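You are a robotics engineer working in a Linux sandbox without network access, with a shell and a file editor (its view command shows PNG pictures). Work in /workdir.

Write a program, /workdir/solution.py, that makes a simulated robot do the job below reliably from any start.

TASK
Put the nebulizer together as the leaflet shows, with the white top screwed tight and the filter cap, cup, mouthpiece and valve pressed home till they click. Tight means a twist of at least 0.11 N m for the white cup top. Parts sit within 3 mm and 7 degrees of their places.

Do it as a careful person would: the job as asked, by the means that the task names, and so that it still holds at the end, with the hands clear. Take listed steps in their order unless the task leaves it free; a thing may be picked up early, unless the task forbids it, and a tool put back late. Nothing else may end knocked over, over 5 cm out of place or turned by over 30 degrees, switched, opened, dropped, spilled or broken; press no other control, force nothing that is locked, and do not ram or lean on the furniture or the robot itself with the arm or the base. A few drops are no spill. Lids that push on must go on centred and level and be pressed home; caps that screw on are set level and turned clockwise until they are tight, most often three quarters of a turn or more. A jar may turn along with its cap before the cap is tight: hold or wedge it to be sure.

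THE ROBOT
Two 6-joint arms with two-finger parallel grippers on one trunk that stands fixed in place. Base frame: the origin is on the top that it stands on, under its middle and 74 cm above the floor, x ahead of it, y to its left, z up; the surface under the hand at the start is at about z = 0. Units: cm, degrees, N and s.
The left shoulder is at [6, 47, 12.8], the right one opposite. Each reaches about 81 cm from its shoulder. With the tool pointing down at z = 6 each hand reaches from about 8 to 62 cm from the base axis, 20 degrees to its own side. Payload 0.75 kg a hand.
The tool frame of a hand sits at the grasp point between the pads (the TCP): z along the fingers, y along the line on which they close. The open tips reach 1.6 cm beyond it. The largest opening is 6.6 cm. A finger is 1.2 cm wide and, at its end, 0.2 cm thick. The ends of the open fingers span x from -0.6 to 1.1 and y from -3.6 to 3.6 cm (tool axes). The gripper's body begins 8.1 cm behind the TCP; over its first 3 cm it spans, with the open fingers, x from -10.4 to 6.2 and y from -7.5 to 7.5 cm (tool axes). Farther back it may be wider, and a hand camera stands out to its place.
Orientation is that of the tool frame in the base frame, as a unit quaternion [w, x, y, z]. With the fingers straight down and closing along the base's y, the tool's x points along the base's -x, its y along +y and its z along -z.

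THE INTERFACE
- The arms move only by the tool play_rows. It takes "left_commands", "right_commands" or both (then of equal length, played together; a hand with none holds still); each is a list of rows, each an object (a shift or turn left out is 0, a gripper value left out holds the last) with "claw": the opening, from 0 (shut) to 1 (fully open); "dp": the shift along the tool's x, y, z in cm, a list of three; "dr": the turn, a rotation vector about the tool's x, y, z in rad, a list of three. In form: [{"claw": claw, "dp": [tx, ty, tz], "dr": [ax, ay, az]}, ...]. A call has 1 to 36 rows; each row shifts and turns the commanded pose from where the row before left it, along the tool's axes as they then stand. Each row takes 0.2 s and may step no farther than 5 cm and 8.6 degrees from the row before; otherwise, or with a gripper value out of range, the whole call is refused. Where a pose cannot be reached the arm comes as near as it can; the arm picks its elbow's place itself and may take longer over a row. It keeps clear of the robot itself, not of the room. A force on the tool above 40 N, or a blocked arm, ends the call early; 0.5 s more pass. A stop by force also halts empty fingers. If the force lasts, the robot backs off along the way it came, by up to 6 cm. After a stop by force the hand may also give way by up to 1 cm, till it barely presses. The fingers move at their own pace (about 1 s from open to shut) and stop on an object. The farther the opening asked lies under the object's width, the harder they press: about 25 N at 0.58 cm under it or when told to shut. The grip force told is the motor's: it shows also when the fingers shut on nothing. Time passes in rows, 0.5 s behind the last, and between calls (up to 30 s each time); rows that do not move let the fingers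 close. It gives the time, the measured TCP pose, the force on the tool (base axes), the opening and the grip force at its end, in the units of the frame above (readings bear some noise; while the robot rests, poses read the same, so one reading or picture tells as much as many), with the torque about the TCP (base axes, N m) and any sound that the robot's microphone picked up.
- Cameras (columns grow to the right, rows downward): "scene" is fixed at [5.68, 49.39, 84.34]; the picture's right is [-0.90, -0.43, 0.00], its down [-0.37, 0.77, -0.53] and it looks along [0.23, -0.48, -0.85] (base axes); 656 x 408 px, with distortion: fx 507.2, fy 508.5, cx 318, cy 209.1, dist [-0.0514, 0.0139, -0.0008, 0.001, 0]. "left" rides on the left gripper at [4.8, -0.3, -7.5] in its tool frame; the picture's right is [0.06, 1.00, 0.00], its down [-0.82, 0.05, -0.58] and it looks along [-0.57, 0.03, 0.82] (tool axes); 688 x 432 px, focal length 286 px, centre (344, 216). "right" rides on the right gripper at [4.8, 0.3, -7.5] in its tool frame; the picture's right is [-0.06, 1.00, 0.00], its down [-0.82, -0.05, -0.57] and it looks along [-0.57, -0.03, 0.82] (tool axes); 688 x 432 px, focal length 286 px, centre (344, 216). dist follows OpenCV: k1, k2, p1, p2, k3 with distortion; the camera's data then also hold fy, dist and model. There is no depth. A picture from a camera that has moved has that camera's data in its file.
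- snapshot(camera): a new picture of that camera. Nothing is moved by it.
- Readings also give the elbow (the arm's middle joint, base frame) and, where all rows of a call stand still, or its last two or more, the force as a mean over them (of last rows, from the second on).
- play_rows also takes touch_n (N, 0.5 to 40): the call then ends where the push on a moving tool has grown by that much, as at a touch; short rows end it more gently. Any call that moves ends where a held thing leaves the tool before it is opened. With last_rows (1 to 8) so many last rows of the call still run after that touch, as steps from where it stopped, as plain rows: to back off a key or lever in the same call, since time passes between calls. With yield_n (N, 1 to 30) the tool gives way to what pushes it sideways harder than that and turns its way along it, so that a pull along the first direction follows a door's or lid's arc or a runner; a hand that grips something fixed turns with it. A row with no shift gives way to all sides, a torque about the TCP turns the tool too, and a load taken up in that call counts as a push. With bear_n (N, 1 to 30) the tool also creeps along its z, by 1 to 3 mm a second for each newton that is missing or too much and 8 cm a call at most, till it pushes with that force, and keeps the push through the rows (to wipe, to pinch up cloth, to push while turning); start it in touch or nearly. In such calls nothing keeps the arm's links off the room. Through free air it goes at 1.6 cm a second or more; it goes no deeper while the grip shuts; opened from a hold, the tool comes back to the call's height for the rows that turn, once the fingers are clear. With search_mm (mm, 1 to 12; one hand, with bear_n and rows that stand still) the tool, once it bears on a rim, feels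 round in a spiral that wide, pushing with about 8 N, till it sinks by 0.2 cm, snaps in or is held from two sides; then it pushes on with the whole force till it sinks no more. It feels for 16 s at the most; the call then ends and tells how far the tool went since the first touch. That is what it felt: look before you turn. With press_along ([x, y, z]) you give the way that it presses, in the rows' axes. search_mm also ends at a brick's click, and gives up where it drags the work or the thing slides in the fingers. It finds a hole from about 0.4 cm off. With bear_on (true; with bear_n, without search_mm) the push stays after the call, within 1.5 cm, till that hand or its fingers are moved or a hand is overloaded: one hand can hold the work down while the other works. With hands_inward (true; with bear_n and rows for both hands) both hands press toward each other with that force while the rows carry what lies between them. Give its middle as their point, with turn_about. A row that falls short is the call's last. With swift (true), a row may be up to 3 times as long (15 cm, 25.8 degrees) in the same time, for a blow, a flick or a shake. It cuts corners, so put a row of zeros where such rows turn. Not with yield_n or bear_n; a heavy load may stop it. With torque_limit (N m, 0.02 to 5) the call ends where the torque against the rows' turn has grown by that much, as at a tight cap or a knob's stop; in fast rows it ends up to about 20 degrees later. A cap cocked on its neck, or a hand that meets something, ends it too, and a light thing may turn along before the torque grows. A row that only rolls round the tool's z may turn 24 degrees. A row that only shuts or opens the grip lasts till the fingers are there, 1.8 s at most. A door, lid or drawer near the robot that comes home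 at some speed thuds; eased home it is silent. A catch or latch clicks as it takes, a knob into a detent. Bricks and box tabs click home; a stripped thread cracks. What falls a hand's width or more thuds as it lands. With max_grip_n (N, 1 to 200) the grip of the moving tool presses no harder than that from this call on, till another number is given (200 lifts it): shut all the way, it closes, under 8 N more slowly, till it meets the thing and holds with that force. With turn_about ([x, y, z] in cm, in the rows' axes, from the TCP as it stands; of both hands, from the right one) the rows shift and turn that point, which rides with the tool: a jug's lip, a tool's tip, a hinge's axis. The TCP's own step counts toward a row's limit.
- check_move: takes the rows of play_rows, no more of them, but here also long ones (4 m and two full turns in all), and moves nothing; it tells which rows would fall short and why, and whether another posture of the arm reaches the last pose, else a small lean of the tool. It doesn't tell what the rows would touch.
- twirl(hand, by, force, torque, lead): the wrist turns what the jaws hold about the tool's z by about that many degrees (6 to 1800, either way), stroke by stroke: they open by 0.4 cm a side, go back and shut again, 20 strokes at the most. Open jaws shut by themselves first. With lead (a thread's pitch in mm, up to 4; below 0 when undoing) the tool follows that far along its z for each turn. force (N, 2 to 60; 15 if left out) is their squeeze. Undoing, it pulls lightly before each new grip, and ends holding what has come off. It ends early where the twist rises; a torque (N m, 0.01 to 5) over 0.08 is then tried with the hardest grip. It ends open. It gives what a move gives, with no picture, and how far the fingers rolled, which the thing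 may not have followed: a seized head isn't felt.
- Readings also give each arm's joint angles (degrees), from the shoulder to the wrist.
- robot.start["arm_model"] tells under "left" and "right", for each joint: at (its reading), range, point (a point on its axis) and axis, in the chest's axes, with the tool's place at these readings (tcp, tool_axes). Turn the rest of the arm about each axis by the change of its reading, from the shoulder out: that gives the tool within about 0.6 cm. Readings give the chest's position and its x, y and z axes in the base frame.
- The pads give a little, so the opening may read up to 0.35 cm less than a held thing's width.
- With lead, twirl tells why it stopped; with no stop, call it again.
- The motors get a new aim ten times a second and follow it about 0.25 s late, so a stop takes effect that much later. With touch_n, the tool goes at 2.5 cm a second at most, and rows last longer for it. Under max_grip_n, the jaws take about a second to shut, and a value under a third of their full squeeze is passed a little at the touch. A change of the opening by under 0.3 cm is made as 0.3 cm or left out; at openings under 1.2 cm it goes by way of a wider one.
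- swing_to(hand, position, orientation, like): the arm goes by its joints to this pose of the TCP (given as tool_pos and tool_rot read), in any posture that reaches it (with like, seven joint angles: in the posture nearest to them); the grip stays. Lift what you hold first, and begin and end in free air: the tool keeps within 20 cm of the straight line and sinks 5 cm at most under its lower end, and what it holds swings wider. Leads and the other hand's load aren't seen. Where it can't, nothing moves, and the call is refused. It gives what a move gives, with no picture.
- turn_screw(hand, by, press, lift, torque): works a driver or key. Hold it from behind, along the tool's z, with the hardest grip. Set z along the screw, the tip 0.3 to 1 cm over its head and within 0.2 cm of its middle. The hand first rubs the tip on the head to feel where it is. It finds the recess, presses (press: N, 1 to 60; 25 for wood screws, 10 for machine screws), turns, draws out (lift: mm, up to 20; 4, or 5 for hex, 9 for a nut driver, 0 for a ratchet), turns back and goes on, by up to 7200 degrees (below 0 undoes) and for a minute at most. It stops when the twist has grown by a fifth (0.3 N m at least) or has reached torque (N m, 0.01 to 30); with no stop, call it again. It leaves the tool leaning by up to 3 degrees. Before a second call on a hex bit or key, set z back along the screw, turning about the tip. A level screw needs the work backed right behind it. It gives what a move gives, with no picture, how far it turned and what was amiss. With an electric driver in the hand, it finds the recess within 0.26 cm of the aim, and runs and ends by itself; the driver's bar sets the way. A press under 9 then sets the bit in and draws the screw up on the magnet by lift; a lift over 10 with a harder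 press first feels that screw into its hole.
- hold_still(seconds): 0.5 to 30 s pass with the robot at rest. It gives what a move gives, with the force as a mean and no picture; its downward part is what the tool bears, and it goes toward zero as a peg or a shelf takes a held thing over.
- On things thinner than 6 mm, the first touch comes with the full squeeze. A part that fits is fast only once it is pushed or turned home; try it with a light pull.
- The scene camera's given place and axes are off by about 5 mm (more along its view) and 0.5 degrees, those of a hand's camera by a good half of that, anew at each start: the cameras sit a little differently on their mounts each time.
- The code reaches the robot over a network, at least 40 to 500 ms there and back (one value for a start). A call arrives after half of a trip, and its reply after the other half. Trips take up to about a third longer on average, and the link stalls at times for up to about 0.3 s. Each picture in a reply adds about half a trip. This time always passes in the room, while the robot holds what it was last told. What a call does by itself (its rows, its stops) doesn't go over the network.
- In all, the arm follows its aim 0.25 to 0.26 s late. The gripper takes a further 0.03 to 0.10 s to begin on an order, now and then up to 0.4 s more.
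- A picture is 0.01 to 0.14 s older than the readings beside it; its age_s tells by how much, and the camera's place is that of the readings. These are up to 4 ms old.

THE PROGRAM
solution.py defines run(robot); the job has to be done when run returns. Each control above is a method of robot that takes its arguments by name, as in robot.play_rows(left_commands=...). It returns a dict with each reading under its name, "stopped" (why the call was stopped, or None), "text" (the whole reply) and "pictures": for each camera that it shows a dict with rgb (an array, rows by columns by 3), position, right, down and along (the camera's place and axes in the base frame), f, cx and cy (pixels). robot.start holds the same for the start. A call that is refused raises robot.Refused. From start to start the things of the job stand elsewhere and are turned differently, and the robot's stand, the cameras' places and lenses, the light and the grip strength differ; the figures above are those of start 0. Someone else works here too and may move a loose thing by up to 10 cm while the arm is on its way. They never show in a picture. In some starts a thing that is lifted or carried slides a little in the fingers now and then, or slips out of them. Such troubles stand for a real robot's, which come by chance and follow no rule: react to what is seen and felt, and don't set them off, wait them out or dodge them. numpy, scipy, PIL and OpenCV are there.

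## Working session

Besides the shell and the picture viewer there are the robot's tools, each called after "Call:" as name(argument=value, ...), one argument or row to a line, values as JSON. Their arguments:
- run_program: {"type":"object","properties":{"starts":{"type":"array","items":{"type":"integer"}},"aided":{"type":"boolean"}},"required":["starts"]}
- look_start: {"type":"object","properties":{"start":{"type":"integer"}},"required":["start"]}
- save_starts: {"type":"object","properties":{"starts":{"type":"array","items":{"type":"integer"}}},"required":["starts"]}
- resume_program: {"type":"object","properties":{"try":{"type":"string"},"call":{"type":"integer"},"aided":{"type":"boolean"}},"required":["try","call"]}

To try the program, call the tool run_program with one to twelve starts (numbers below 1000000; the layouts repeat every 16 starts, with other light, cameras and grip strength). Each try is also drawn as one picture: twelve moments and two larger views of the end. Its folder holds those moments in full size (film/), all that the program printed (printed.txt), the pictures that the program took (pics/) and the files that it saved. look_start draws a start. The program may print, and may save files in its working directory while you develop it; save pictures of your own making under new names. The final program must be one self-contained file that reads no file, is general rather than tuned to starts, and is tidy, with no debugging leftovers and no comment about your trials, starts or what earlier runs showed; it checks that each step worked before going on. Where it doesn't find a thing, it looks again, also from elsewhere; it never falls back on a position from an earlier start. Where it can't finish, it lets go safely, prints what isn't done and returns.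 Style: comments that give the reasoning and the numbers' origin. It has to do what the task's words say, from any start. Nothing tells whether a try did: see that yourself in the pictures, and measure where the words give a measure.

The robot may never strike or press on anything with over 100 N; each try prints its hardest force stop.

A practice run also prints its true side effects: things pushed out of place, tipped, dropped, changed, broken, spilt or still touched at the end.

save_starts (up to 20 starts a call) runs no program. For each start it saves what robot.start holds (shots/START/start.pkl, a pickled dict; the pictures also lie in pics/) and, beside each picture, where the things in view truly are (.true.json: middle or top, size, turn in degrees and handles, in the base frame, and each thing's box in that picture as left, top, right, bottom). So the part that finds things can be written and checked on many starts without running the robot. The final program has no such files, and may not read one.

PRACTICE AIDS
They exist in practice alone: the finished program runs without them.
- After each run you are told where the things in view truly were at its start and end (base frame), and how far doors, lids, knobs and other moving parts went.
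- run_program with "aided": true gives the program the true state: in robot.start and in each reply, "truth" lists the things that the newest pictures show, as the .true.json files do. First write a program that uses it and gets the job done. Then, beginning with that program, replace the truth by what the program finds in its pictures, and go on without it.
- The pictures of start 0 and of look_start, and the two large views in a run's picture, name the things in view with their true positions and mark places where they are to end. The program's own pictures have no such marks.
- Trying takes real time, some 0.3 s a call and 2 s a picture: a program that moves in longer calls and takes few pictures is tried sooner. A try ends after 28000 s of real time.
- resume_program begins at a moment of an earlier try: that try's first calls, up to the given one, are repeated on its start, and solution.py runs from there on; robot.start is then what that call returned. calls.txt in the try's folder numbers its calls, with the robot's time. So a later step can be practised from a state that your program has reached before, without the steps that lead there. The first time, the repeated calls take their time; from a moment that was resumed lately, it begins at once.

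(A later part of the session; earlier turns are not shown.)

```bash
cd /workdir && cat src/40_vision.py src/35_parts.py && cat dev/mj.py dev/mg.py dev/me.py dev/lib.py
```

```text
# --------------------------------------------------------------------------
# Seeing: models are laid on the edges in a picture.
# --------------------------------------------------------------------------

class Body:
    """A shape at a pose."""

    def __init__(self, shape, pose):
        self.shape, self.pose = shape, pose

    def hull(self):
        return carry(self.pose, self.shape.hull())

    def distance(self, points):
        return self.shape.distance(carry(inverse(self.pose), points))

    def resting(self, level):
        """Its pose, raised or lowered till its lowest point is at that level."""
        return shift(0, 0, level - self.hull()[:, 2].min()) @ self.pose


def sample(image, pixels):
    """Bilinear values of an image at an array (n, m, 2) of columns and rows."""
    return cv2.remap(image, pixels.astype(np.float32), None, cv2.INTER_LINEAR,
                     borderMode=cv2.BORDER_CONSTANT)


class View:
    """A hand camera's picture, and the pose that the camera is thought to have."""

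    FAINT = 2.5   # grey levels per pixel; the grain stays below this after smoothing
    BURNT = 247   # grey level from which on the cameras clip
    GLARE = 0.35  # px by which blur and overexposure may move an edge

    def __init__(self, picture, pose):
        self.rgb = picture["rgb"]
        self.focal, self.centre = picture["f"], np.array([picture["cx"], picture["cy"]]) - 0.5
        self.pose = pose
        self.held = []     # what the hand holds in front of the camera
        self.shares = {}   # for each thing in sight, the share of its edges that is confirmed
        red, green, blue = cv2.split(cv2.GaussianBlur(self.rgb.astype(np.float32), (0, 0), 0.8))
        # The fourth channel is a ratio, so that shadows on the table make no edge in it.
        # In the fifth, even the shaded side of white plastic stands out from the wood.
        self.channels = np.dstack([(red + green + blue) / 3, blue - red, green - (red + blue) / 2,
                                   100 * np.log((blue + 8) / (red + 8)), blue])
        self.free = np.zeros(self.rgb.shape[:2], np.float32)
        self.free[3:-3, 3:-3] = 1

    def project(self, points):
        local = carry(inverse(self.pose), points)
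        depth = np.maximum(local[..., 2:], 0.1)
        return self.centre + self.focal * local[..., :2] / depth

    def edges_of(self, body, others=()):
        """The body's edge points that should be in sight: places, pixels, outward
        directions in the picture, pixels moved outward per cm, and looks."""
        eye = self.pose[:3, 3]
        own_eye = carry(inverse(body.pose), eye)
        points, tangents, normals, seen, looks = body.shape.outline(own_eye)
        seen = seen & ~body.shape.hides(own_eye, points, -0.02)
        points = carry(body.pose, points)
        for other in others:
            if other is not body:
                back = inverse(other.pose)
                seen &= ~other.shape.hides(carry(back, eye), carry(back, points), 0.12)
        pixels = self.project(points)
        depth = (points - eye) @ self.pose[:3, 2]
        seen &= (depth > 1) & (sample(self.free, pixels[None])[0] > 0.99)
        self.index = np.flatnonzero(seen)  #DEV
        points, pixels, depth, looks = points[seen], pixels[seen], depth[seen], looks[seen]
        # An edge moves in the picture only as it leaves its plane through the eye.
        plane = np.cross(points - eye, tangents[seen] @ body.pose[:3, :3].T)
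        plane *= np.sign(np.sum(plane * (normals[seen] @ body.pose[:3, :3].T), 1))[:, None]
        outward = plane @ self.pose[:3, :2]
        length = np.linalg.norm(outward, axis=1, keepdims=True) + 1e-9
        return points, pixels, outward / length, plane / length * self.focal / depth[:, None], looks

    def match(self, pixels, outward, looks, reach):
        """How far outward (px) the picture has such an edge, and a weight (0: none)."""
        if not len(pixels):
            return np.zeros(0), np.zeros(0)
        offsets = np.arange(-reach - 1, reach + 1.01, 0.5)
        line = pixels[:, None] + outward[:, None] * offsets[:, None]
        rows = np.arange(len(pixels))
        values = sample(self.channels, line)[rows, :, looks[:, 0]]
        fall = values[:, :-2] - values[:, 2:]
        fall = np.where(looks[:, 1:] == 0, np.abs(fall), fall * looks[:, 1:])
        before, middle, after = fall[:, :-2], fall[:, 1:-1], fall[:, 2:]
        peak = (middle >= before) & (middle > after) & (middle > self.FAINT)
        peak &= sample(self.free, line)[:, 2:-2] > 0.99
        offsets = offsets[2:-2]
        merit = peak * np.sqrt(np.abs(middle)) * np.exp(-0.7 * (offsets / reach) ** 2)
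        best = merit.argmax(1)
        before, middle, after = before[rows, best], middle[rows, best], after[rows, best]
        fine = 0.25 * (after - before) / np.maximum(2 * middle - before - after, 1e-6)
        weight = peak[rows, best] * np.clip(middle / (3 * self.FAINT), 0, 1)
        return np.where(weight > 0, offsets[best] + fine, 0), weight

    def agreement(self, body, others=(), within=1.2):
        """The share of the body's edge points in sight that the picture confirms,
        and their number."""
        _, pixels, outward, _, looks = self.edges_of(body, others)
        distance, weight = self.match(pixels, outward, looks, 2)
        found = (weight > 0) & (np.abs(distance) < within)
        if not found.any():
            return 0.0, 0
        # Where the picture is burnt out, white on white can make no edge.
        burnt = sample(self.channels, pixels[None])[0, :, 0] > self.BURNT
        excused = burnt & np.isin(looks[:, 0], (0, 4)) & (looks[:, 1] >= 0)
        return found.sum() / max(np.sum(found | ~excused), len(found) / 2), found.sum()

    def hide_fingers(self, tool, width):
        """Takes the fingers, with a margin, out of what counts as seen."""
        covered = np.zeros(self.free.shape, np.uint8)
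        for side in (1, -1):
            corners = (FINGER_OUTLINE + (0, width / 2, 0)) * (1, side, 1)
            pixels = self.project(carry(tool, corners))
            cv2.fillPoly(covered, [np.round(pixels).astype(np.int32)], 1)
        self.free[cv2.dilate(covered, np.ones((7, 7), np.uint8)) > 0] = 0

    def fit(self, body, doubt, others=()):
        """Moves the body till its edges lie on the picture's.

        `doubt` is the covariance of its present pose, as a step. Each round looks for
        edges within a shrinking reach and takes a robust least-squares step. A seventh
        unknown takes up the glare by which bright areas spread into dark ones.
        Returns the information (inverse covariance) that the edges gave."""
        root = np.diag(np.full(7, self.GLARE))
        root[:6, :6] = np.linalg.cholesky(doubt + 1e-10 * np.eye(6))
        first, moved = body.pose, np.zeros(7)
        reach, last_rounds = None, 2
        while last_rounds:
            points, pixels, outward, gain, looks = self.edges_of(body, others)
            if len(points) < 8:
                return np.zeros((6, 6))
            lever = points - body.pose[:3, 3]
            slopes = np.c_[gain, np.radians(np.cross(lever, gain)), looks[:, 1]]
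            rows = slopes @ root
            reach = (min(2.5 * np.median(np.linalg.norm(rows, axis=1)) + 2, 14)
                     if reach is None else max(0.68 * reach, 2))
            last_rounds -= reach == 2
            distances, weights = self.match(pixels, outward, looks, reach)
            distances = distances - rows[:, 6] * moved[6]
            step = np.zeros(7)
            for scale in np.geomspace(reach, max(reach / 5, 0.45), 6):
                # Neighbours along an edge err alike, so each counts for little.
                trust = 0.4 * weights / (1 + ((distances - rows @ step) / scale) ** 2)
                step = np.linalg.solve((rows.T * trust) @ rows + np.eye(7),
                                       (rows.T * trust) @ distances - moved)
            moved += step
            body.pose = nudged(first, root[:6] @ moved)
        full = (slopes.T * trust) @ slopes
        return full[:6, :6] - np.outer(full[6, :6], full[6, :6]) / (full[6, 6] + self.GLARE ** -2)

    def contrasts(self, body, weights, others=()):
        """For each edge point, a weighted sum of the light just inside, on and just
        outside it, squashed to -1..1 so that no single strong edge prevails."""
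        _, pixels, across, _, _ = self.edges_of(body, others)
        if not len(pixels):
            return np.zeros(1)
        light = sample(self.channels, pixels[:, None] + across[:, None] * [[-1.7], [0], [1.7]])
        return np.tanh(light[..., 0] @ weights / 8)

    def likely_poses(self, shape, stances, middle, half, grid, blur, others=()):
        """The poses at which the shape's edges meet the picture's, best first, out of
        `stances` shifted over a level grid (cm) that reaches `half` round `middle`."""
        soft = cv2.GaussianBlur(self.channels, (0, 0), blur)
        cells = 14   # a tile of so many grid cells is seen from nearly one direction
        tiles = int(np.ceil(2 * half / (cells * grid)))
        ticks = (np.arange(cells) - (cells - 1) / 2) * grid
        offsets = lattice(ticks, ticks, [0])
        ticks = (np.arange(tiles) - (tiles - 1) / 2) * cells * grid
        scored = []
        for tile in lattice(ticks, ticks, [0]) + middle:
            for stance in stances:
                body = Body(shape, shift(*tile) @ stance)
                points, _, outward, _, looks = self.edges_of(body, others)
                if len(points) < 25:
                    continue
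                some = np.linspace(0, len(points) - 1, min(len(points), 130)).astype(int)
                pixels = self.project(points[some, None] + offsets)
                across = outward[some, None] * blur
                fall = sample(soft, pixels - across) - sample(soft, pixels + across)
                fall, sign = fall[np.arange(len(some)), :, looks[some, 0]], looks[some, 1:]
                fall = np.where(sign == 0, np.abs(fall) - self.FAINT, fall * sign)
                score = np.mean(np.tanh(fall / 12) * sample(self.free, pixels), axis=0)
                scored.append((score.max() * len(points) ** 0.5,
                               shift(*offsets[score.argmax()]) @ body.pose))
        return [pose for _, pose in sorted(scored, key=lambda entry: -entry[0])]


# seat: the part's final place on the compressor.   proud: how far above it the part
# rests before it is pressed or screwed home.   entry: how far it sinks to come to rest.
# period: the turn after which it fits again (0: it is round).
# pinch, width, grip: the height and width at which it is held, and how hard (N).
# enough: the share of its edges that a picture must confirm.
Part = namedtuple("Part", "shape seat proud entry height period pinch width grip enough")

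PARTS = {   # in the leaflet's order
    "filter": Part(filter_shape(), (-4.5, 0, 7.8), 0, 0.9, 2.0, 0, 1.3, 1.8, 6, 0.7),
    "cap": Part(cap_shape(), (-4.5, 0, 7.8), 0.1, 1.9, 2.45, 0, 0.9, 3.3, 25, 0.7),
    "cup": Part(cup_shape(), (3.5, 0, 7.8), 0.1, 1.2, 5.8, 90, 4.0, 4.2, 25, 0.55),
    "baffle": Part(baffle_shape(), (3.5, 0, 9.8), 0, 3.8, 5.0, 0, 3.9, 1.2, 20, 0.6),
    "top": Part(top_shape(), (3.5, 0, 12.5), 0.6, 1.8, 3.4, 0, 0.6, 5.0, 20, 0.7),
    "mouthpiece": Part(mouthpiece_shape().joined(spout_shape()),
                       (3.5, 0, 13.95), 0.45, 1.5, 4.5, 360, 2.8, 2.85, 25, 0.6),
    "valve": Part(valve_shape(), (3.5, 0, 17.75), 0.4, 0.3, 1.85, 0, 0.9, 3.0, 25, 0.7),
}

# The parts that click: the opening at which the fingertips press on them, and how
# deep the tapered tips then stand in an open rim.
CLICKING = {"cap": (1.3, 0), "cup": (2.8, 0.7), "mouthpiece": (2.25, 0), "valve": (1.3, 0)}

# How a dropped part can come to lie: the tilt of its axis, and its turn about that axis.
FALLS = {
    "filter": [(90, 0)],
    "cap": [(90, 0), (180, 0)],
    "cup": [(77, 0), (90, 45), (180, 0)],
    "baffle": [(97, 0)],
    "top": [(90, 0), (125, 0)],
    "mouthpiece": [(90, 86), (90, -86), (38, 0), (162, 0), (180, 0)],
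    "valve": [(55, 0), (90, 0), (180, 0)],
}

# The heights along its axis at which a fallen part can be taken, the best one first.
HOLDS = {"filter": (1.3, 0.7), "cap": (1.1, 1.9, 0.5), "cup": (4.0, 5.2, 2.6), "baffle": (3.9, 2.2),
         "top": (1.1, 0.4), "mouthpiece": (2.8, 4.25, 1.0), "valve": (1.1,)}

TRAYS = {"left tray": tray_shape(), "right tray": tray_shape()}
FURNITURE = {"compressor": compressor_shape(), "leaflet": leaflet_shape(), **TRAYS}


"""mj.py part/of TAGIN TAGOUT [glob]: joint refinement of the candidates"""
from lib import *
k,n=map(int,sys.argv[1].split('/')); tag,out=sys.argv[2:4]; os.makedirs('/tmp/'+out,exist_ok=True)
USE=eval(os.environ.get('USE','(0,2,3)'))
def reconcile(views,body,O):
    for size in (1,0.5,0.25):
        lever=lever_of(body.pose[:3,3]-body.hull().mean(0)); doubt=lever@spread(0.3,0.3,0.3,7,7,7)@lever.T*size**2; noise=lever@spread(0.08,0.08,0.08,1,1,1)@lever.T
        A,b=np.linalg.inv(doubt),0
        for v in views:
            s=Body(body.shape,body.pose); I=v.fit(s,doubt+noise,O); step=step_between(body.pose,s.pose)
            M=np.linalg.inv(np.eye(6)+I@noise); A=A+M@I; b=b+M@(I+np.linalg.inv(doubt+noise))@step
        body.pose=nudged(body.pose,np.linalg.solve(A,b))
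    st=[]
    for v in views:
        s=Body(body.shape,body.pose); v.fit(s,noise,O); step=step_between(body.pose,s.pose)
        _,px,o,_,looks=v.edges_of(s,O); d,w=v.match(px,o,looks,2); whole=s.shape.outline(carry(inverse(s.pose),v.pose[:3,3]))[3].sum()
        st.append(dict(px=px,d=d,w=w,looks=looks,whole=whole,agree=v.agreement(s,O),sur=step@np.linalg.solve(noise,step)))
    return st
for f in sorted(glob.glob('cases/'+(sys.argv[4] if len(sys.argv)>4 else '')+'*.pkl'))[k::n]:
    name,t,V,B=case(f); O=list(B.values()); G=pickle.load(open(f'/tmp/{tag}/'+f.split('/')[-1],'rb')); SH={'s':standing_guise(name,True).shape,'f':fallen_shape(name)}
    G=sorted((g for g in G if g[0] in USE and g[3]>=PARTS[name].enough-0.1),key=lambda g:-(g[4]-1.5*(g[4]/g[3]-g[4]))); C=[]
    for g in G:
        if not any(g[1]==c[1] and np.linalg.norm((g[2]-c[2])[:3,3])<1 and g[2][:3,2]@c[2][:3,2]>0.96 and (name!='mouthpiece' or g[2][:3,1]@c[2][:3,1]>0.96) for c in C): C.append(g)
    C=[c for c in C if c[1]=='s'][:3]+[c for c in C if c[1]=='f'][:12]; R=[]
    for c in C:
        b=Body(SH[c[1]],c[2]); st=reconcile([V[j] for j in USE],b,O); R.append((c[1],b.pose,b.hull()[:,2].min(),st))
    pickle.dump(R,open(f'/tmp/{out}/'+f.split('/')[-1],'wb'))
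"""mg.py part/of TAG [glob]: per-view candidates for the cases"""
from lib import *
k,n=map(int,sys.argv[1].split('/')); tag=sys.argv[2]; os.makedirs('/tmp/'+tag,exist_ok=True)
for f in sorted(glob.glob('cases/'+(sys.argv[3] if len(sys.argv)>3 else '')+'*.pkl'))[k::n]:
    name,t,V,B=case(f); O=list(B.values()); out=[]
    level=DECK if t['centre'][2]>7 else 0.25
    for j,v in enumerate(V):
        for kind,g in (('s',standing_guise(name,True)),('f',fallen_guise(name))):
            for s in v.likely_poses(g.shape,g.stances,(*t['centre'][:2],level),2.05,g.grid,g.blur,O)[:g.count]:
                b=Body(g.shape,s)
                for _ in range(3):
                    lever=lever_of(b.pose[:3,3]-b.hull().mean(0)); v.fit(b,lever@spread(*g.deviations)@lever.T,O)
                share,found=v.agreement(b,O); whole=g.shape.outline(carry(inverse(b.pose),v.pose[:3,3]))[3].sum()
                if found: out.append((j,kind,b.pose,share,found,whole))
    pickle.dump(out,open(f'/tmp/{tag}/'+f.split('/')[-1],'wb'))
from lib import *
def sc0(s): 
    sh,fo=s['agree']; return fo-1.5*(fo/sh-fo) if fo else -1.5*len(s['d'])
def sc1(s):
    if not len(s['d']): return 0
    px=s['px']; dens=np.exp(-np.sum((px[:,None]-px)**2,2)/2/1.5**2).sum(1); L=(1/dens); f=(s['w']>0)&(np.abs(s['d'])<1.2)
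    return L[f].sum()-1.5*L[~f].sum()
sc=globals()[sys.argv[2]]; n=0; tot=0
for f in sorted(glob.glob(f'/tmp/{sys.argv[1]}/*.pkl')):
    name,t,*_=pickle.load(open('cases/'+f.split('/')[-1],'rb')); R=pickle.load(open(f,'rb')); level=DECK if t['centre'][2]>7 else 0.2
    ok=lambda P: wrong(name,t,P)[0]<1.3 and wrong(name,t,P)[1]<12
    S=sorted(((sum(sc(s) for s in st),ok(P),k,P,low,st) for k,P,low,st in R),key=lambda x:-x[0])
    good=next((s for s in S if s[1]),None); bad=next((s for s in S if not s[1]),None); n+=bool(S) and S[0][1]; tot+=1
    d=lambda s: '-' if s is None else '%4.0f %s t%3.0f low %5.2f sh %s sur %4.1f'%(s[0],s[2],tilt_of(s[3]),s[4]-level,' '.join('%.2f'%x['agree'][0] for x in s[5]),sum(x['sur'] for x in s[5]))
    if '-a' in sys.argv or good is None or (bad and bad[0]>0.6*good[0]): print('%-24s %3d'%(f.split('/')[-1][:-4],t['tilt']),'Y' if S and S[0][1] else 'n',d(good),'|',d(bad))
print(n,tot)
import sys, glob, pickle, os
sys.path.insert(0,'/workdir/dev')
from sheet import *
QUIET=[]
def log(*a): QUIET or print(*a)
def keep(*a): pass
def report(*a): pass
for f in sorted(glob.glob(os.environ.get('SRC','/workdir/src')+'/[0-8]*.py')): exec(compile(open(f).read(),f,'exec'))
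np.set_printoptions(precision=2, suppress=True, linewidth=200)
NAMES={'nebulizer leaflet':'leaflet','nebulizer compressor':'compressor','air filter':'filter','green baffle':'baffle','blue filter cap':'cap','nebulizer cup':'cup','white cup top':'top','clear mouthpiece':'mouthpiece','orange valve':'valve','gray peg tray':'trayR','small gray tray':'trayL'}
def builder(n): return globals()[n.rstrip('LR')+'_shape']
def true_pose(t):
    n=NAMES[t['name']]; P=shift(*t['centre'][:2],t['foot_top_z'][0])@turn('z',t['yaw'])
    if n=='mouthpiece': P=P@shift(0,1.45,0)
    return P
def campose(p):
    T=np.eye(4); T[:3,:3]=Rotation.from_matrix(np.array([p['right'],p['down'],p['along']]).T).as_matrix(); T[:3,3]=p['position']; return T
def darkmask(v):
    d=(cv2.GaussianBlur(v.rgb,(0,0),1).max(2)<0.42*np.percentile(v.rgb[:150].max(2),60)).astype(np.uint8)
    d[:135]=0
    n,lab,st,_=cv2.connectedComponentsWithStats(cv2.morphologyEx(d,cv2.MORPH_OPEN,np.ones((5,5))))
    m=np.isin(lab,[i for i in range(1,n) if st[i,4]>5000]).astype(np.uint8)
    v.free[cv2.dilate(m,np.ones((13,13)))>0]=0
def draw(v,bodies,hiding=(),zoom=2,box=None):
    im=cv2.resize(v.rgb,None,fx=zoom,fy=zoom,interpolation=cv2.INTER_CUBIC)
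    for b in bodies:
        _,px,out,_,looks=v.edges_of(b,[*bodies,*hiding]); d,w=v.match(px,out,looks,2)
        for p,dd,ww in zip(px,d,w):
            c=(0,255,0) if ww>0 and abs(dd)<0.6 else (255,255,0) if ww>0 and abs(dd)<1.2 else (255,0,0)
            cv2.circle(im,tuple(np.round((p+0.5)*zoom-0.5).astype(int).tolist()),1,c,-1)
    if box: im=im[int(box[1]*zoom):int(box[3]*zoom),int(box[0]*zoom):int(box[2]*zoom)]
    return im
def coarse(v,bodies,rng=24):
    E=[v.edges_of(b,bodies) for b in bodies]; px=np.concatenate([e[1] for e in E])[::2]; out=np.concatenate([e[2] for e in E])[::2]; lk=np.concatenate([e[4] for e in E])[::2]
    ch=cv2.GaussianBlur(v.channels,(0,0),2.5); g=np.stack(np.meshgrid(np.arange(-rng,rng+1,2),np.arange(-rng,rng+1,2)),-1).reshape(-1,2)
    P=px[:,None]+g; r=np.arange(len(px))
    f=(sample(ch,P-2*out[:,None])-sample(ch,P+2*out[:,None]))[r,:,lk[:,0]]*lk[:,1:]*sample(v.free,P)
    d=g[np.tanh(f/20).sum(0).argmax()]
    v.pose=v.pose@turn('y',-np.degrees(d[0]/v.focal)*0.9)@turn('x',np.degrees(d[1]/v.focal)*0.9)

def truth_of(st):
    import json
    T={}
    for f in glob.glob(f'/workdir/shots/{st}/pics/*.true.json'):
        d=json.load(open(f)); d=d if isinstance(d,list) else d.get('things',d)
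        for t in d:
            if t['name'] in NAMES: T[NAMES[t['name']]]=true_pose(t)
    return T
def load(run):
    L=pickle.load(open(f'/workdir/runs/{run}/log.pkl','rb'))
    for i,(n,kw,r,tag) in enumerate(L):
        for c,p in r.get('pictures',{}).items():
            if 'jpg' in p: p['rgb']=cv2.imdecode(p['jpg'],1)
    return L
def scene_of(L,K,i):
    k=K[i]; v=View(L[i][2]['pictures'][k['side']],k['pose']); v.hide_fingers(k['tool'],k['width'])
    SH={**FURNITURE,**{n:p.shape for n,p in PARTS.items()}}
    for n in k.get('fitted',()): SH['compressor']=SH['compressor'].joined(PARTS[n].shape,PARTS[n].seat)
    for n,p in k['things'].items():
        if tilt_of(p)>25: SH[n]=fallen_shape(n)
    if 'fitted' not in k and len(k['things'])>=3 and i>22:
        for n,p in PARTS.items():
            if n in k['things'] or (k['load'] and k['load'][0]==n): break
            SH['compressor']=SH['compressor'].joined(p.shape,p.seat)
    B={n:Body(SH[n],p) for n,p in k['things'].items()}
    if k['load']:
        n,p=k['load']; B[n]=Body(squeezed_filter_shape(k['width'],p[1,:3]) if n=='filter' else SH[n],k['tool']@p)
    return v,B
def kept(run): return pickle.load(open(f'/workdir/runs/{run}/kept.pkl','rb'))
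def job_at(run,i,L=None,K=None):
    L=L or load(run); K=K or kept(run); i=max(j for j in K if j<=i)
    class R: start=L[0][2]
    job=Job(R); v,B=scene_of(L,K,i)
    for n in K[i]['things']: job.world.put(n,B[n],(.05,.05,.05,.2,.2,.2))
    job.furniture['compressor']=B['compressor'].shape
    for arm in job.arms:
        j=max((j for j in K if j<=i and K[j]['side']==arm.side),default=None)
        if j: arm.errors=K[j]['errors'].copy(); arm.joints=arm.joints_for(K[j]['tool']); arm.width=K[j]['width']
        arm.fence=job.things.get('leaflet')
    return job,v
def case(f):
    name,t,ids,L,K,T=pickle.load(open(f,'rb')); V=[]
    for i in ids:
        for p in L[i][2]['pictures'].values(): p['rgb']=cv2.imdecode(p['jpg'],1)
        v,B=scene_of(L,K,i); V.append(v); v.side=K[i]['side']
    B.pop(name,None)
    for n in list(B):
        if n in PARTS and (T[n]['tilt']>5 or np.linalg.norm(true_pose(T[n])[:3,3]-B[n].pose[:3,3])>1.2): del B[n]
    return name,t,V,B
def centre(name,P): return carry(P,(0,-1.42 if name=='mouthpiece' else 0,PARTS[name].height/2))
def wrong(name,t,P):
    d=np.linalg.norm(centre(name,P)-t['centre']); dt=abs(tilt_of(P)-t['tilt'])
    if name=='filter': dt=min(dt,abs(180-tilt_of(P)-t['tilt']))
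    return d,dt
```

```bash
cd /workdir && cat src/20_shape.py src/30_models.py
```

```text
# --------------------------------------------------------------------------
# Models of the things: the edges that they show and the solids that hide edges.
# --------------------------------------------------------------------------

# How an edge looks: a channel of View, and whether that channel is higher (1)
# or lower (-1) inside the edge than outside it; 0 allows either.
BRIGHT, DARK, EITHER = (0, 1), (0, -1), (0, 0)
BLUE, ORANGE, GREEN, GRAY = (1, 1), (1, -1), (2, 1), (3, 1)
WHITE, PALE = (4, 1), (4, 0)
SOLID = -1   # the inner radius of a tube that has no bore


def loop(radius, core, spacing):
    """Points and outward normals round a rectangle of half sizes `core`,
    grown by `radius`: a circle if the core is 0, a rectangle if the radius is."""
    points, normals = [], []
    for quarter in range(4):
        out, along = turn("z", 90 * quarter)[:3, :2].T
        depth, length = core if quarter % 2 == 0 else core[::-1]
        count = int(2 * length / spacing)
        for share in (np.arange(count) + 0.5) / max(count, 1):
            points.append(out * (depth + radius) + along * length * (2 * share - 1))
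            normals.append(out)
        count = int(np.ceil(1.5 * radius / spacing))
        for angle in (np.arange(count) + 0.5) / max(count, 1) * np.pi / 2:
            normal = out * np.cos(angle) + along * np.sin(angle)
            points.append(out * depth + along * length + normal * radius)
            normals.append(normal)
    return np.array(points), np.array(normals)


class Shape:
    """A thing in its own frame: origin in the middle of its foot, z up."""

    def __init__(self):
        self.edges, self.tubes, self.boxes = [], [], []

    def joined(self, other, offset=(0, 0, 0)):
        """One shape of this and another, which stands at `offset`."""
        offset = np.array(offset, float)

        def moved(seen_from, eye):
            points, *rest = seen_from(eye - offset)
            return points + offset, *rest
        shape = Shape()
        shape.edges = self.edges + [(partial(moved, edge), look) for edge, look in other.edges]
        shape.tubes = self.tubes + [
            (low + offset[2], high + offset[2], inner, outer, at + offset[:2])
            for low, high, inner, outer, at in other.tubes]
        shape.boxes = self.boxes + [(low + offset, high + offset) for low, high in other.boxes]
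        return shape

    def rim(self, z, radius, look, side="all", at=(0, 0), core=(0, 0), hole=False,
            spacing=0.16):
        """A level edge. It may count only where its wall faces the eye ("near")
        or faces away ("far"). A "crease" is a near edge whose wall is seen
        broadly enough to be told from the wall's other edge."""
        points, normals = loop(radius, core, spacing)
        points = points + (*at, z)
        normals = -normals if hole else normals
        tangents = np.cross(UP, normals)
        low, high = {"all": (-2, 2), "near": (0, 2), "far": (-2, 0), "crease": (0.17, 2)}[side]

        def seen_from(eye):
            facing = np.sum(unit(eye - points) * normals, 1)
            return points, tangents, normals, (facing > low) & (facing <= high)
        self.edges.append((seen_from, look))

    def line(self, first, last, outward, look, spacing=0.16):
        first, last = np.array(first, float), np.array(last, float)
        count = int(np.ceil(np.linalg.norm(last - first) / spacing))
        points = first + np.outer((np.arange(count) + 0.5) / count, last - first)
        fixed = (points, np.tile(unit(last - first), (count, 1)),
                 np.tile(np.array(outward, float), (count, 1)), np.ones(count, bool))
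        self.edges.append((lambda eye: fixed, look))

    def flanks(self, low, high, radius, look, at=(0, 0)):
        """The two outlines of an upright cylinder."""
        count = int(np.ceil((high - low) / 0.25))
        heights = np.tile(low + (np.arange(count) + 0.5) / count * (high - low), 2)

        def seen_from(eye):
            offset = eye[:2] - at
            distance = np.hypot(*offset)
            spread = np.arccos(radius / max(distance, radius))
            angles = np.arctan2(offset[1], offset[0]) + np.repeat([spread, -spread], count)
            normals = np.c_[np.cos(angles), np.sin(angles), np.zeros(2 * count)]
            points = normals * radius + (*at, 0) + np.outer(heights, UP)
            broad = distance > radius + 0.1 * abs(eye[2] - high)
            return points, np.tile(UP, (2 * count, 1)), normals, np.full(2 * count, broad)
        self.edges.append((seen_from, look))

    def shoulder(self, z, core, rounding, look, spacing):
        """The outline of a rounded upper edge whose middle line lies at z."""
        middles, outward = loop(0, core, spacing)
        tangents = np.cross(UP, outward)

        def seen_from(eye):
            level, height = np.sum((eye - middles) * outward, 1), eye[2] - z
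            angle = np.arctan2(height, level) - np.arccos(
                np.minimum(rounding / np.hypot(level, height), 1))
            normals = outward * np.cos(angle)[:, None] + np.outer(np.sin(angle), UP)
            return middles + z * UP + rounding * normals, tangents, normals, angle > 0.05
        self.edges.append((seen_from, look))

    def stub(self, root, end, look, count):
        """The outline of a convex stub between two rings of points."""
        middle, tangents = end.mean(0), unit(np.roll(end, -1, 0) - np.roll(end, 1, 0))
        outward = unit(end - middle)
        walls = np.cross(np.roll(end, -1, 0) - end, end - root)
        walls *= np.sign(walls[0] @ outward[0])
        face = unit(np.cross(outward[0], tangents[0]))
        face *= np.sign(face @ (end[0] - root[0]))
        shares = np.tile((np.arange(count) + 0.5) / count, 2)[:, None]

        def seen_from(eye):
            facing = np.sum((eye - end) * walls, 1) > 0
            change = facing.astype(int) - np.roll(facing, 1)
            at = np.repeat([change.argmax(), change.argmin()], count)
            points = np.r_[end, root[at] + shares * (end - root)[at]]
            on_itself = self.hides(2 * points - eye, points, -0.08)   # like on like makes no edge
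            return (points, np.r_[tangents, unit(end - root)[at]],
                    np.r_[outward + face, outward[at]],
                    np.r_[facing != ((eye - middle) @ face > 0), change[at] != 0] & ~on_itself)
        self.edges.append((seen_from, look))

    def prism(self, ring, low, high, look):
        """The outline of an upright prism, from whichever side it is seen."""
        for end in (low, high):
            self.stub(ring + (low + high) / 2 * UP, ring + end * UP, look,
                      int((high - low) / 0.32) + 1)

    def tube(self, low, high, inner, outer, at=(0, 0)):
        self.tubes.append((low, high, inner, outer, np.array(at, float)))

    def box(self, low, high):
        self.boxes.append((np.array(low, float), np.array(high, float)))

    def outline(self, eye):
        """Points, tangents, outward normals, whether each counts, and its look."""
        pieces = [(*piece, np.tile(look, (len(piece[0]), 1)))
                  for piece, look in ((seen_from(eye), look) for seen_from, look in self.edges)]
        return [np.concatenate(column) for column in zip(*pieces)]

    def hides(self, eye, points, grow):
        """Which points lie behind the solids, these being grown by `grow`."""
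        rays = eye - points + 1e-9
        hidden = np.zeros(len(points), bool)
        for low, high in self.boxes:
            ends = np.stack([(low - grow - points) / rays, (high + grow - points) / rays])
            hidden |= np.maximum(ends.min(0).max(1), 0) < np.minimum(ends.max(0).min(1), 1)
        for low, high, inner, outer, at in self.tubes:
            ends = (np.array([[low - grow], [high + grow]]) - points[:, 2]) / rays[:, 2]
            enter, leave = np.maximum(ends.min(0), 0), np.minimum(ends.max(0), 1)
            flat, way = points[:, :2] - at, rays[:, :2]
            closest = np.clip(-np.sum(flat * way, 1) / np.sum(way * way, 1), enter, leave)
            shares = np.stack([closest, enter, leave])[..., None]
            radii = np.linalg.norm(flat + way * shares, axis=2)
            hidden |= (enter < leave) & (radii[0] < outer + grow) & (radii.max(0) > inner - grow)
        return hidden

    def hull(self):
        """Points on the solids' edges."""
        rings = [loop(outer, (0, 0), 0.3)[0] + (*at, z)
                 for low, high, _, outer, at in self.tubes for z in (low, high)]
        return np.concatenate(rings + [lattice(*zip(low, high)) for low, high in self.boxes])

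    def distance(self, points):
        """How far the nearest of the points is from the solids."""
        gaps = [np.maximum(low - points, points - high) for low, high in self.boxes]
        for low, high, inner, outer, at in self.tubes:
            polar = np.c_[np.linalg.norm(points[:, :2] - at, axis=1), points[:, 2]]
            gaps.append(np.maximum((inner, low) - polar, polar - (outer, high)))
        return min((np.linalg.norm(np.maximum(gap, 0), axis=1).min() for gap in gaps), default=99.0)


# All sizes below were measured by laying these models on close pictures of the things.

# The finger on the tool's +y side, with its pad at y = 0: its outline as the hand's
# camera sees it, from the root of the pad over the tip to the back of the knuckle.
FINGER_OUTLINE = np.array([
    (-3.85, 1.01, -9.0), (-0.18, 0.03, 1.6), (0.79, 0.03, 1.6), (0.79, 0.16, 1.6),
    (1.57, 1.7, -2.0), (1.75, 2.0, -3.2), (1.75, 9.0, -3.2), (1.75, 9.0, -9.0)])
DECK = 7.81        # the compressor's top
TRAY_FLOOR = 0.38


def fingers_shape(width):
    shape = Shape()
    for side in (1, -1):
        root, far, near, outer, back = (FINGER_OUTLINE[:5] + (0, width / 2, 0)) * (1, side, 1)
        shape.line(far, (far + root) / 2, (0, -side, 0), DARK)
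        shape.line(far, near, UP, DARK, spacing=0.08)
        shape.line(outer, back, (1, 0, 0), DARK)
    return shape


def compressor_shape():
    shape = Shape()
    # The white housing on its blue base.
    shape.shoulder(DECK - 1.06, (7.42, 5.42), 1.06, BRIGHT, 0.29)
    shape.rim(0.65, 0.5, BLUE, "crease", core=(7.97, 5.98), spacing=0.47)
    shape.box((-7.42, -5.42, 0), (7.42, 5.42, DECK))
    shape.box((-8.38, -6.38, 0.75), (8.38, 6.38, DECK - 1.06))
    # The cup's square socket, bevelled inside, with the air outlet in its middle.
    x, outer, inner, top = 3.5, 1.845, 1.45, 9.08
    square = partial(shape.rim, radius=0, at=(x, 0), spacing=0.17)
    square(top, look=DARK, side="far", core=(outer, outer))
    square(top, look=BRIGHT, side="crease", core=(outer, outer))
    square(DECK, look=DARK, side="near", core=(outer, outer))
    square(top - 0.2, look=DARK, side="far", core=(inner, inner), hole=True)
    square(DECK, look=DARK, side="near", core=(inner, inner), hole=True)
    shape.rim(DECK, 0.37, DARK, at=(x, 0), spacing=0.1)
    for side in (-1, 1):
        for face, height in ((inner, top - 0.2), (inner + 0.15, top)):
            low, high = sorted((side * face, side * outer))
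            shape.box((x + low, -outer, DECK), (x + high, outer, height))
            shape.box((x - outer, low, DECK), (x + outer, high, height))
    # The filter's round socket, bevelled too.
    at, outer, inner, top = (-4.5, 0), 1.29, 0.96, 8.68
    shape.rim(top, outer, DARK, "far", at)
    shape.rim(top, outer, BRIGHT, "crease", at)
    shape.rim(DECK, outer, DARK, "near", at)
    shape.rim(top - 0.2, inner, DARK, "far", at, hole=True)
    shape.rim(DECK, inner, DARK, "near", at, hole=True)
    shape.tube(DECK, top - 0.2, inner, outer, at)
    shape.tube(DECK, top, inner + 0.12, outer, at)
    # The upright strokes of the word FILTER.
    for stroke in (-6.3, -5.61, -5.23, -4.44, -3.9, -3.2):
        for side in (-1, 1):
            edge = stroke + 0.075 * side
            shape.line((edge, -3.35, DECK), (edge, -2.65, DECK), (side, 0, 0), DARK)
    return shape


def tray_shape():
    shape = Shape()
    shape.rim(1.02, 1.25, GRAY, "far", core=(7.235, 7.235), spacing=0.3)
    shape.rim(0.37, 1.25, GRAY, "near", core=(7.19, 7.19), spacing=0.3)
    for low, high in ((-8.4, -8.1), (8.1, 8.4)):
        shape.box((low, -8.1, 0), (high, 8.1, 1.02))
        shape.box((-8.1, low, 0), (8.1, high, 1.02))
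    return shape


def peg_shape():
    shape = Shape()
    shape.tube(0, 1.6, SOLID, 1.05)
    return shape


def leaflet_shape():
    """Its origin lies under its lower edge; the sheet leans back by 30 degrees."""
    shape = Shape()
    shape.line((-21, 0, 0.45), (21, 0, 0.45), -UP, WHITE, 0.6)
    for side in (-1, 1):
        shape.line((side * 21, 0, 0.45), (side * 21, 14.9, 26.4), (side, 0, 0), WHITE, 0.6)
    for z in range(2, 27, 3):
        shape.box((-20.8, 0.575 * z - 1, 0), (20.8, 19.2, z))
    return shape


def filter_shape():
    shape = Shape()
    shape.rim(2.0, 0.905, BRIGHT, "near", spacing=0.1)
    shape.rim(2.0, 0.905, EITHER, "far", spacing=0.1)
    shape.rim(0, 0.905, EITHER, "crease")
    shape.flanks(0, 2.0, 0.905, EITHER)
    shape.tube(0, 2.0, SOLID, 0.905)
    return shape


def squeezed_filter_shape(width, across):
    """Between the fingers the felt is oval, and it lies in the hand's shadow."""
    shape = Shape()
    oval = loop(0.9, (0, 0), 0.1)[0]
    oval -= max(1 - width / 1.8, 0) * np.outer(oval @ across, across)
    shape.stub(oval + UP, oval + 2 * UP, EITHER, 4)
    shape.stub(oval + UP, oval, EITHER, 4)
    shape.tube(0, 2.0, SOLID, 0.6)
    return shape


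def cap_shape():
    shape = Shape()
    shape.rim(2.3, 1.645, BLUE, "far")
    shape.rim(2.3, 1.645, EITHER, "crease")
    shape.rim(0.04, 1.645, BLUE, "near")
    shape.flanks(0.04, 2.3, 1.645, BLUE)
    shape.tube(0.04, 2.3, SOLID, 1.645)
    return shape


def cup_shape():
    shape = Shape()
    shape.rim(5.77, 2.08, BRIGHT, "far")
    shape.rim(5.77, 1.89, BRIGHT, hole=True)
    shape.rim(1.94, 2.09, EITHER, "crease")
    shape.flanks(1.94, 4.77, 2.09, EITHER)
    shape.tube(1.94, 5.77, 1.89, 2.09)
    shape.tube(1.94, 2.14, SOLID, 2.09)
    shape.box((-1.28, -1.28, 0), (1.28, 1.28, 1.94))
    return shape


def foot_shape():
    """The bevels of the cup's square foot, which shine through its clear plastic."""
    shape = Shape()
    shape.rim(0.03, 0, BRIGHT, "near", core=(1.36, 1.36), spacing=0.08)
    for corner in lattice((-1.33, 1.33), (-1.33, 1.33), [0]):
        shape.line(corner, corner + 1.8 * UP, np.cross(UP, corner), BRIGHT, 0.08)
    shape.box((-1.21, -1.21, 0), (1.21, 1.21, 2))
    shape.tube(1.85, 5.8, SOLID, 2.25)
    return shape


def baffle_shape():
    shape = Shape()
    shape.rim(0.05, 1.19, GREEN, "near")
    shape.rim(0.25, 1.19, GREEN, "far")
    shape.rim(4.9, 0.57, GREEN, spacing=0.1)
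    shape.flanks(3.0, 4.9, 0.57, GREEN)
    shape.tube(0.05, 0.25, SOLID, 1.19)
    shape.tube(0, 3.0, SOLID, 0.7)
    shape.tube(0, 4.9, SOLID, 0.57)
    return shape


def top_shape():
    shape = Shape()
    shape.rim(1.4, 2.5, EITHER)
    shape.rim(0, 2.5, EITHER, "crease")
    shape.rim(3.4, 0.858, BRIGHT, hole=True, spacing=0.1)
    shape.tube(0, 1.4, SOLID, 2.5)
    shape.tube(0, 3.4, 0.858, 1.05)
    return shape


def spout_shape(look=EITHER):
    shape = Shape()
    circle = loop(1, (0, 0), 0.15)[0][:, [0, 2, 1]]
    shape.stub(circle * (0.93, 0, 0.59) + (0, -1.2, 2.92),
               circle * (1.17, 0, 0.69) + (0, -4.22, 2.92), look, 16)
    shape.box((-0.85, -4.0, 2.72), (0.85, -1.2, 3.12))
    shape.box((-0.45, -4.0, 2.42), (0.45, -1.2, 3.42))
    return shape


def mouthpiece_shape():
    """Its tube alone; the spout is joined to it."""
    shape = Shape()
    shape.rim(4.5, 1.42, EITHER)
    shape.rim(4.5, 1.215, BRIGHT, hole=True)
    shape.rim(0, 1.42, EITHER, "crease")
    shape.flanks(0, 4.5, 1.42, EITHER)
    shape.tube(0, 4.5, 1.215, 1.42)
    return shape


def valve_shape():
    shape = Shape()
    shape.rim(1.7, 1.494, ORANGE, "far")
    shape.rim(0.72, 1.494, ORANGE, "near")
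    shape.flanks(0.72, 1.7, 1.494, ORANGE)
    shape.rim(1.85, 0.82, BLUE)   # a white disc
    shape.tube(0.72, 1.7, SOLID, 1.494)
    return shape


def fallen_shape(name):
    """A part's outline from any side. The edges above are those that light from
    overhead draws on a standing part, and are of no use once it has toppled."""
    look, drums = {   # each drum: its two heights and its radius
        "filter": (PALE, [(0, 2.0, 0.9)]),
        "cap": (BLUE, [(0.04, 2.35, 1.645)]),
        "cup": (PALE, [(1.95, 5.77, 2.12)]),
        "baffle": (GREEN, [(0.03, 0.27, 1.19), (0.27, 3.0, 0.68), (3.0, 4.9, 0.57)]),
        "top": (PALE, [(0, 1.4, 2.5), (1.4, 3.4, 1.1)]),
        "mouthpiece": (PALE, [(0, 4.5, 1.42)]),
        "valve": (ORANGE, [(0, 0.7, 1.08), (0.7, 1.74, 1.49)]),
    }[name]
    shape = spout_shape(look) if name == "mouthpiece" else Shape()
    for low, high, radius in drums:
        shape.prism(loop(radius, (0, 0), 0.15)[0], low, high, look)
        shape.tube(low, high, SOLID, radius)
    if name == "cup":
        shape.prism(loop(0.2, (1.2, 1.2), 0.15)[0], 0, 1.4, look)
        shape.box((-1.3, -1.3, 0), (1.3, 1.3, 1.95))
    if name == "cap":   # its hollow tells it from one that stands the right way up
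        shape.rim(0.04, 1.33, BRIGHT, hole=True, spacing=0.09)
    if name == "valve":
        shape.rim(1.85, 0.82, BLUE)
    return shape
```

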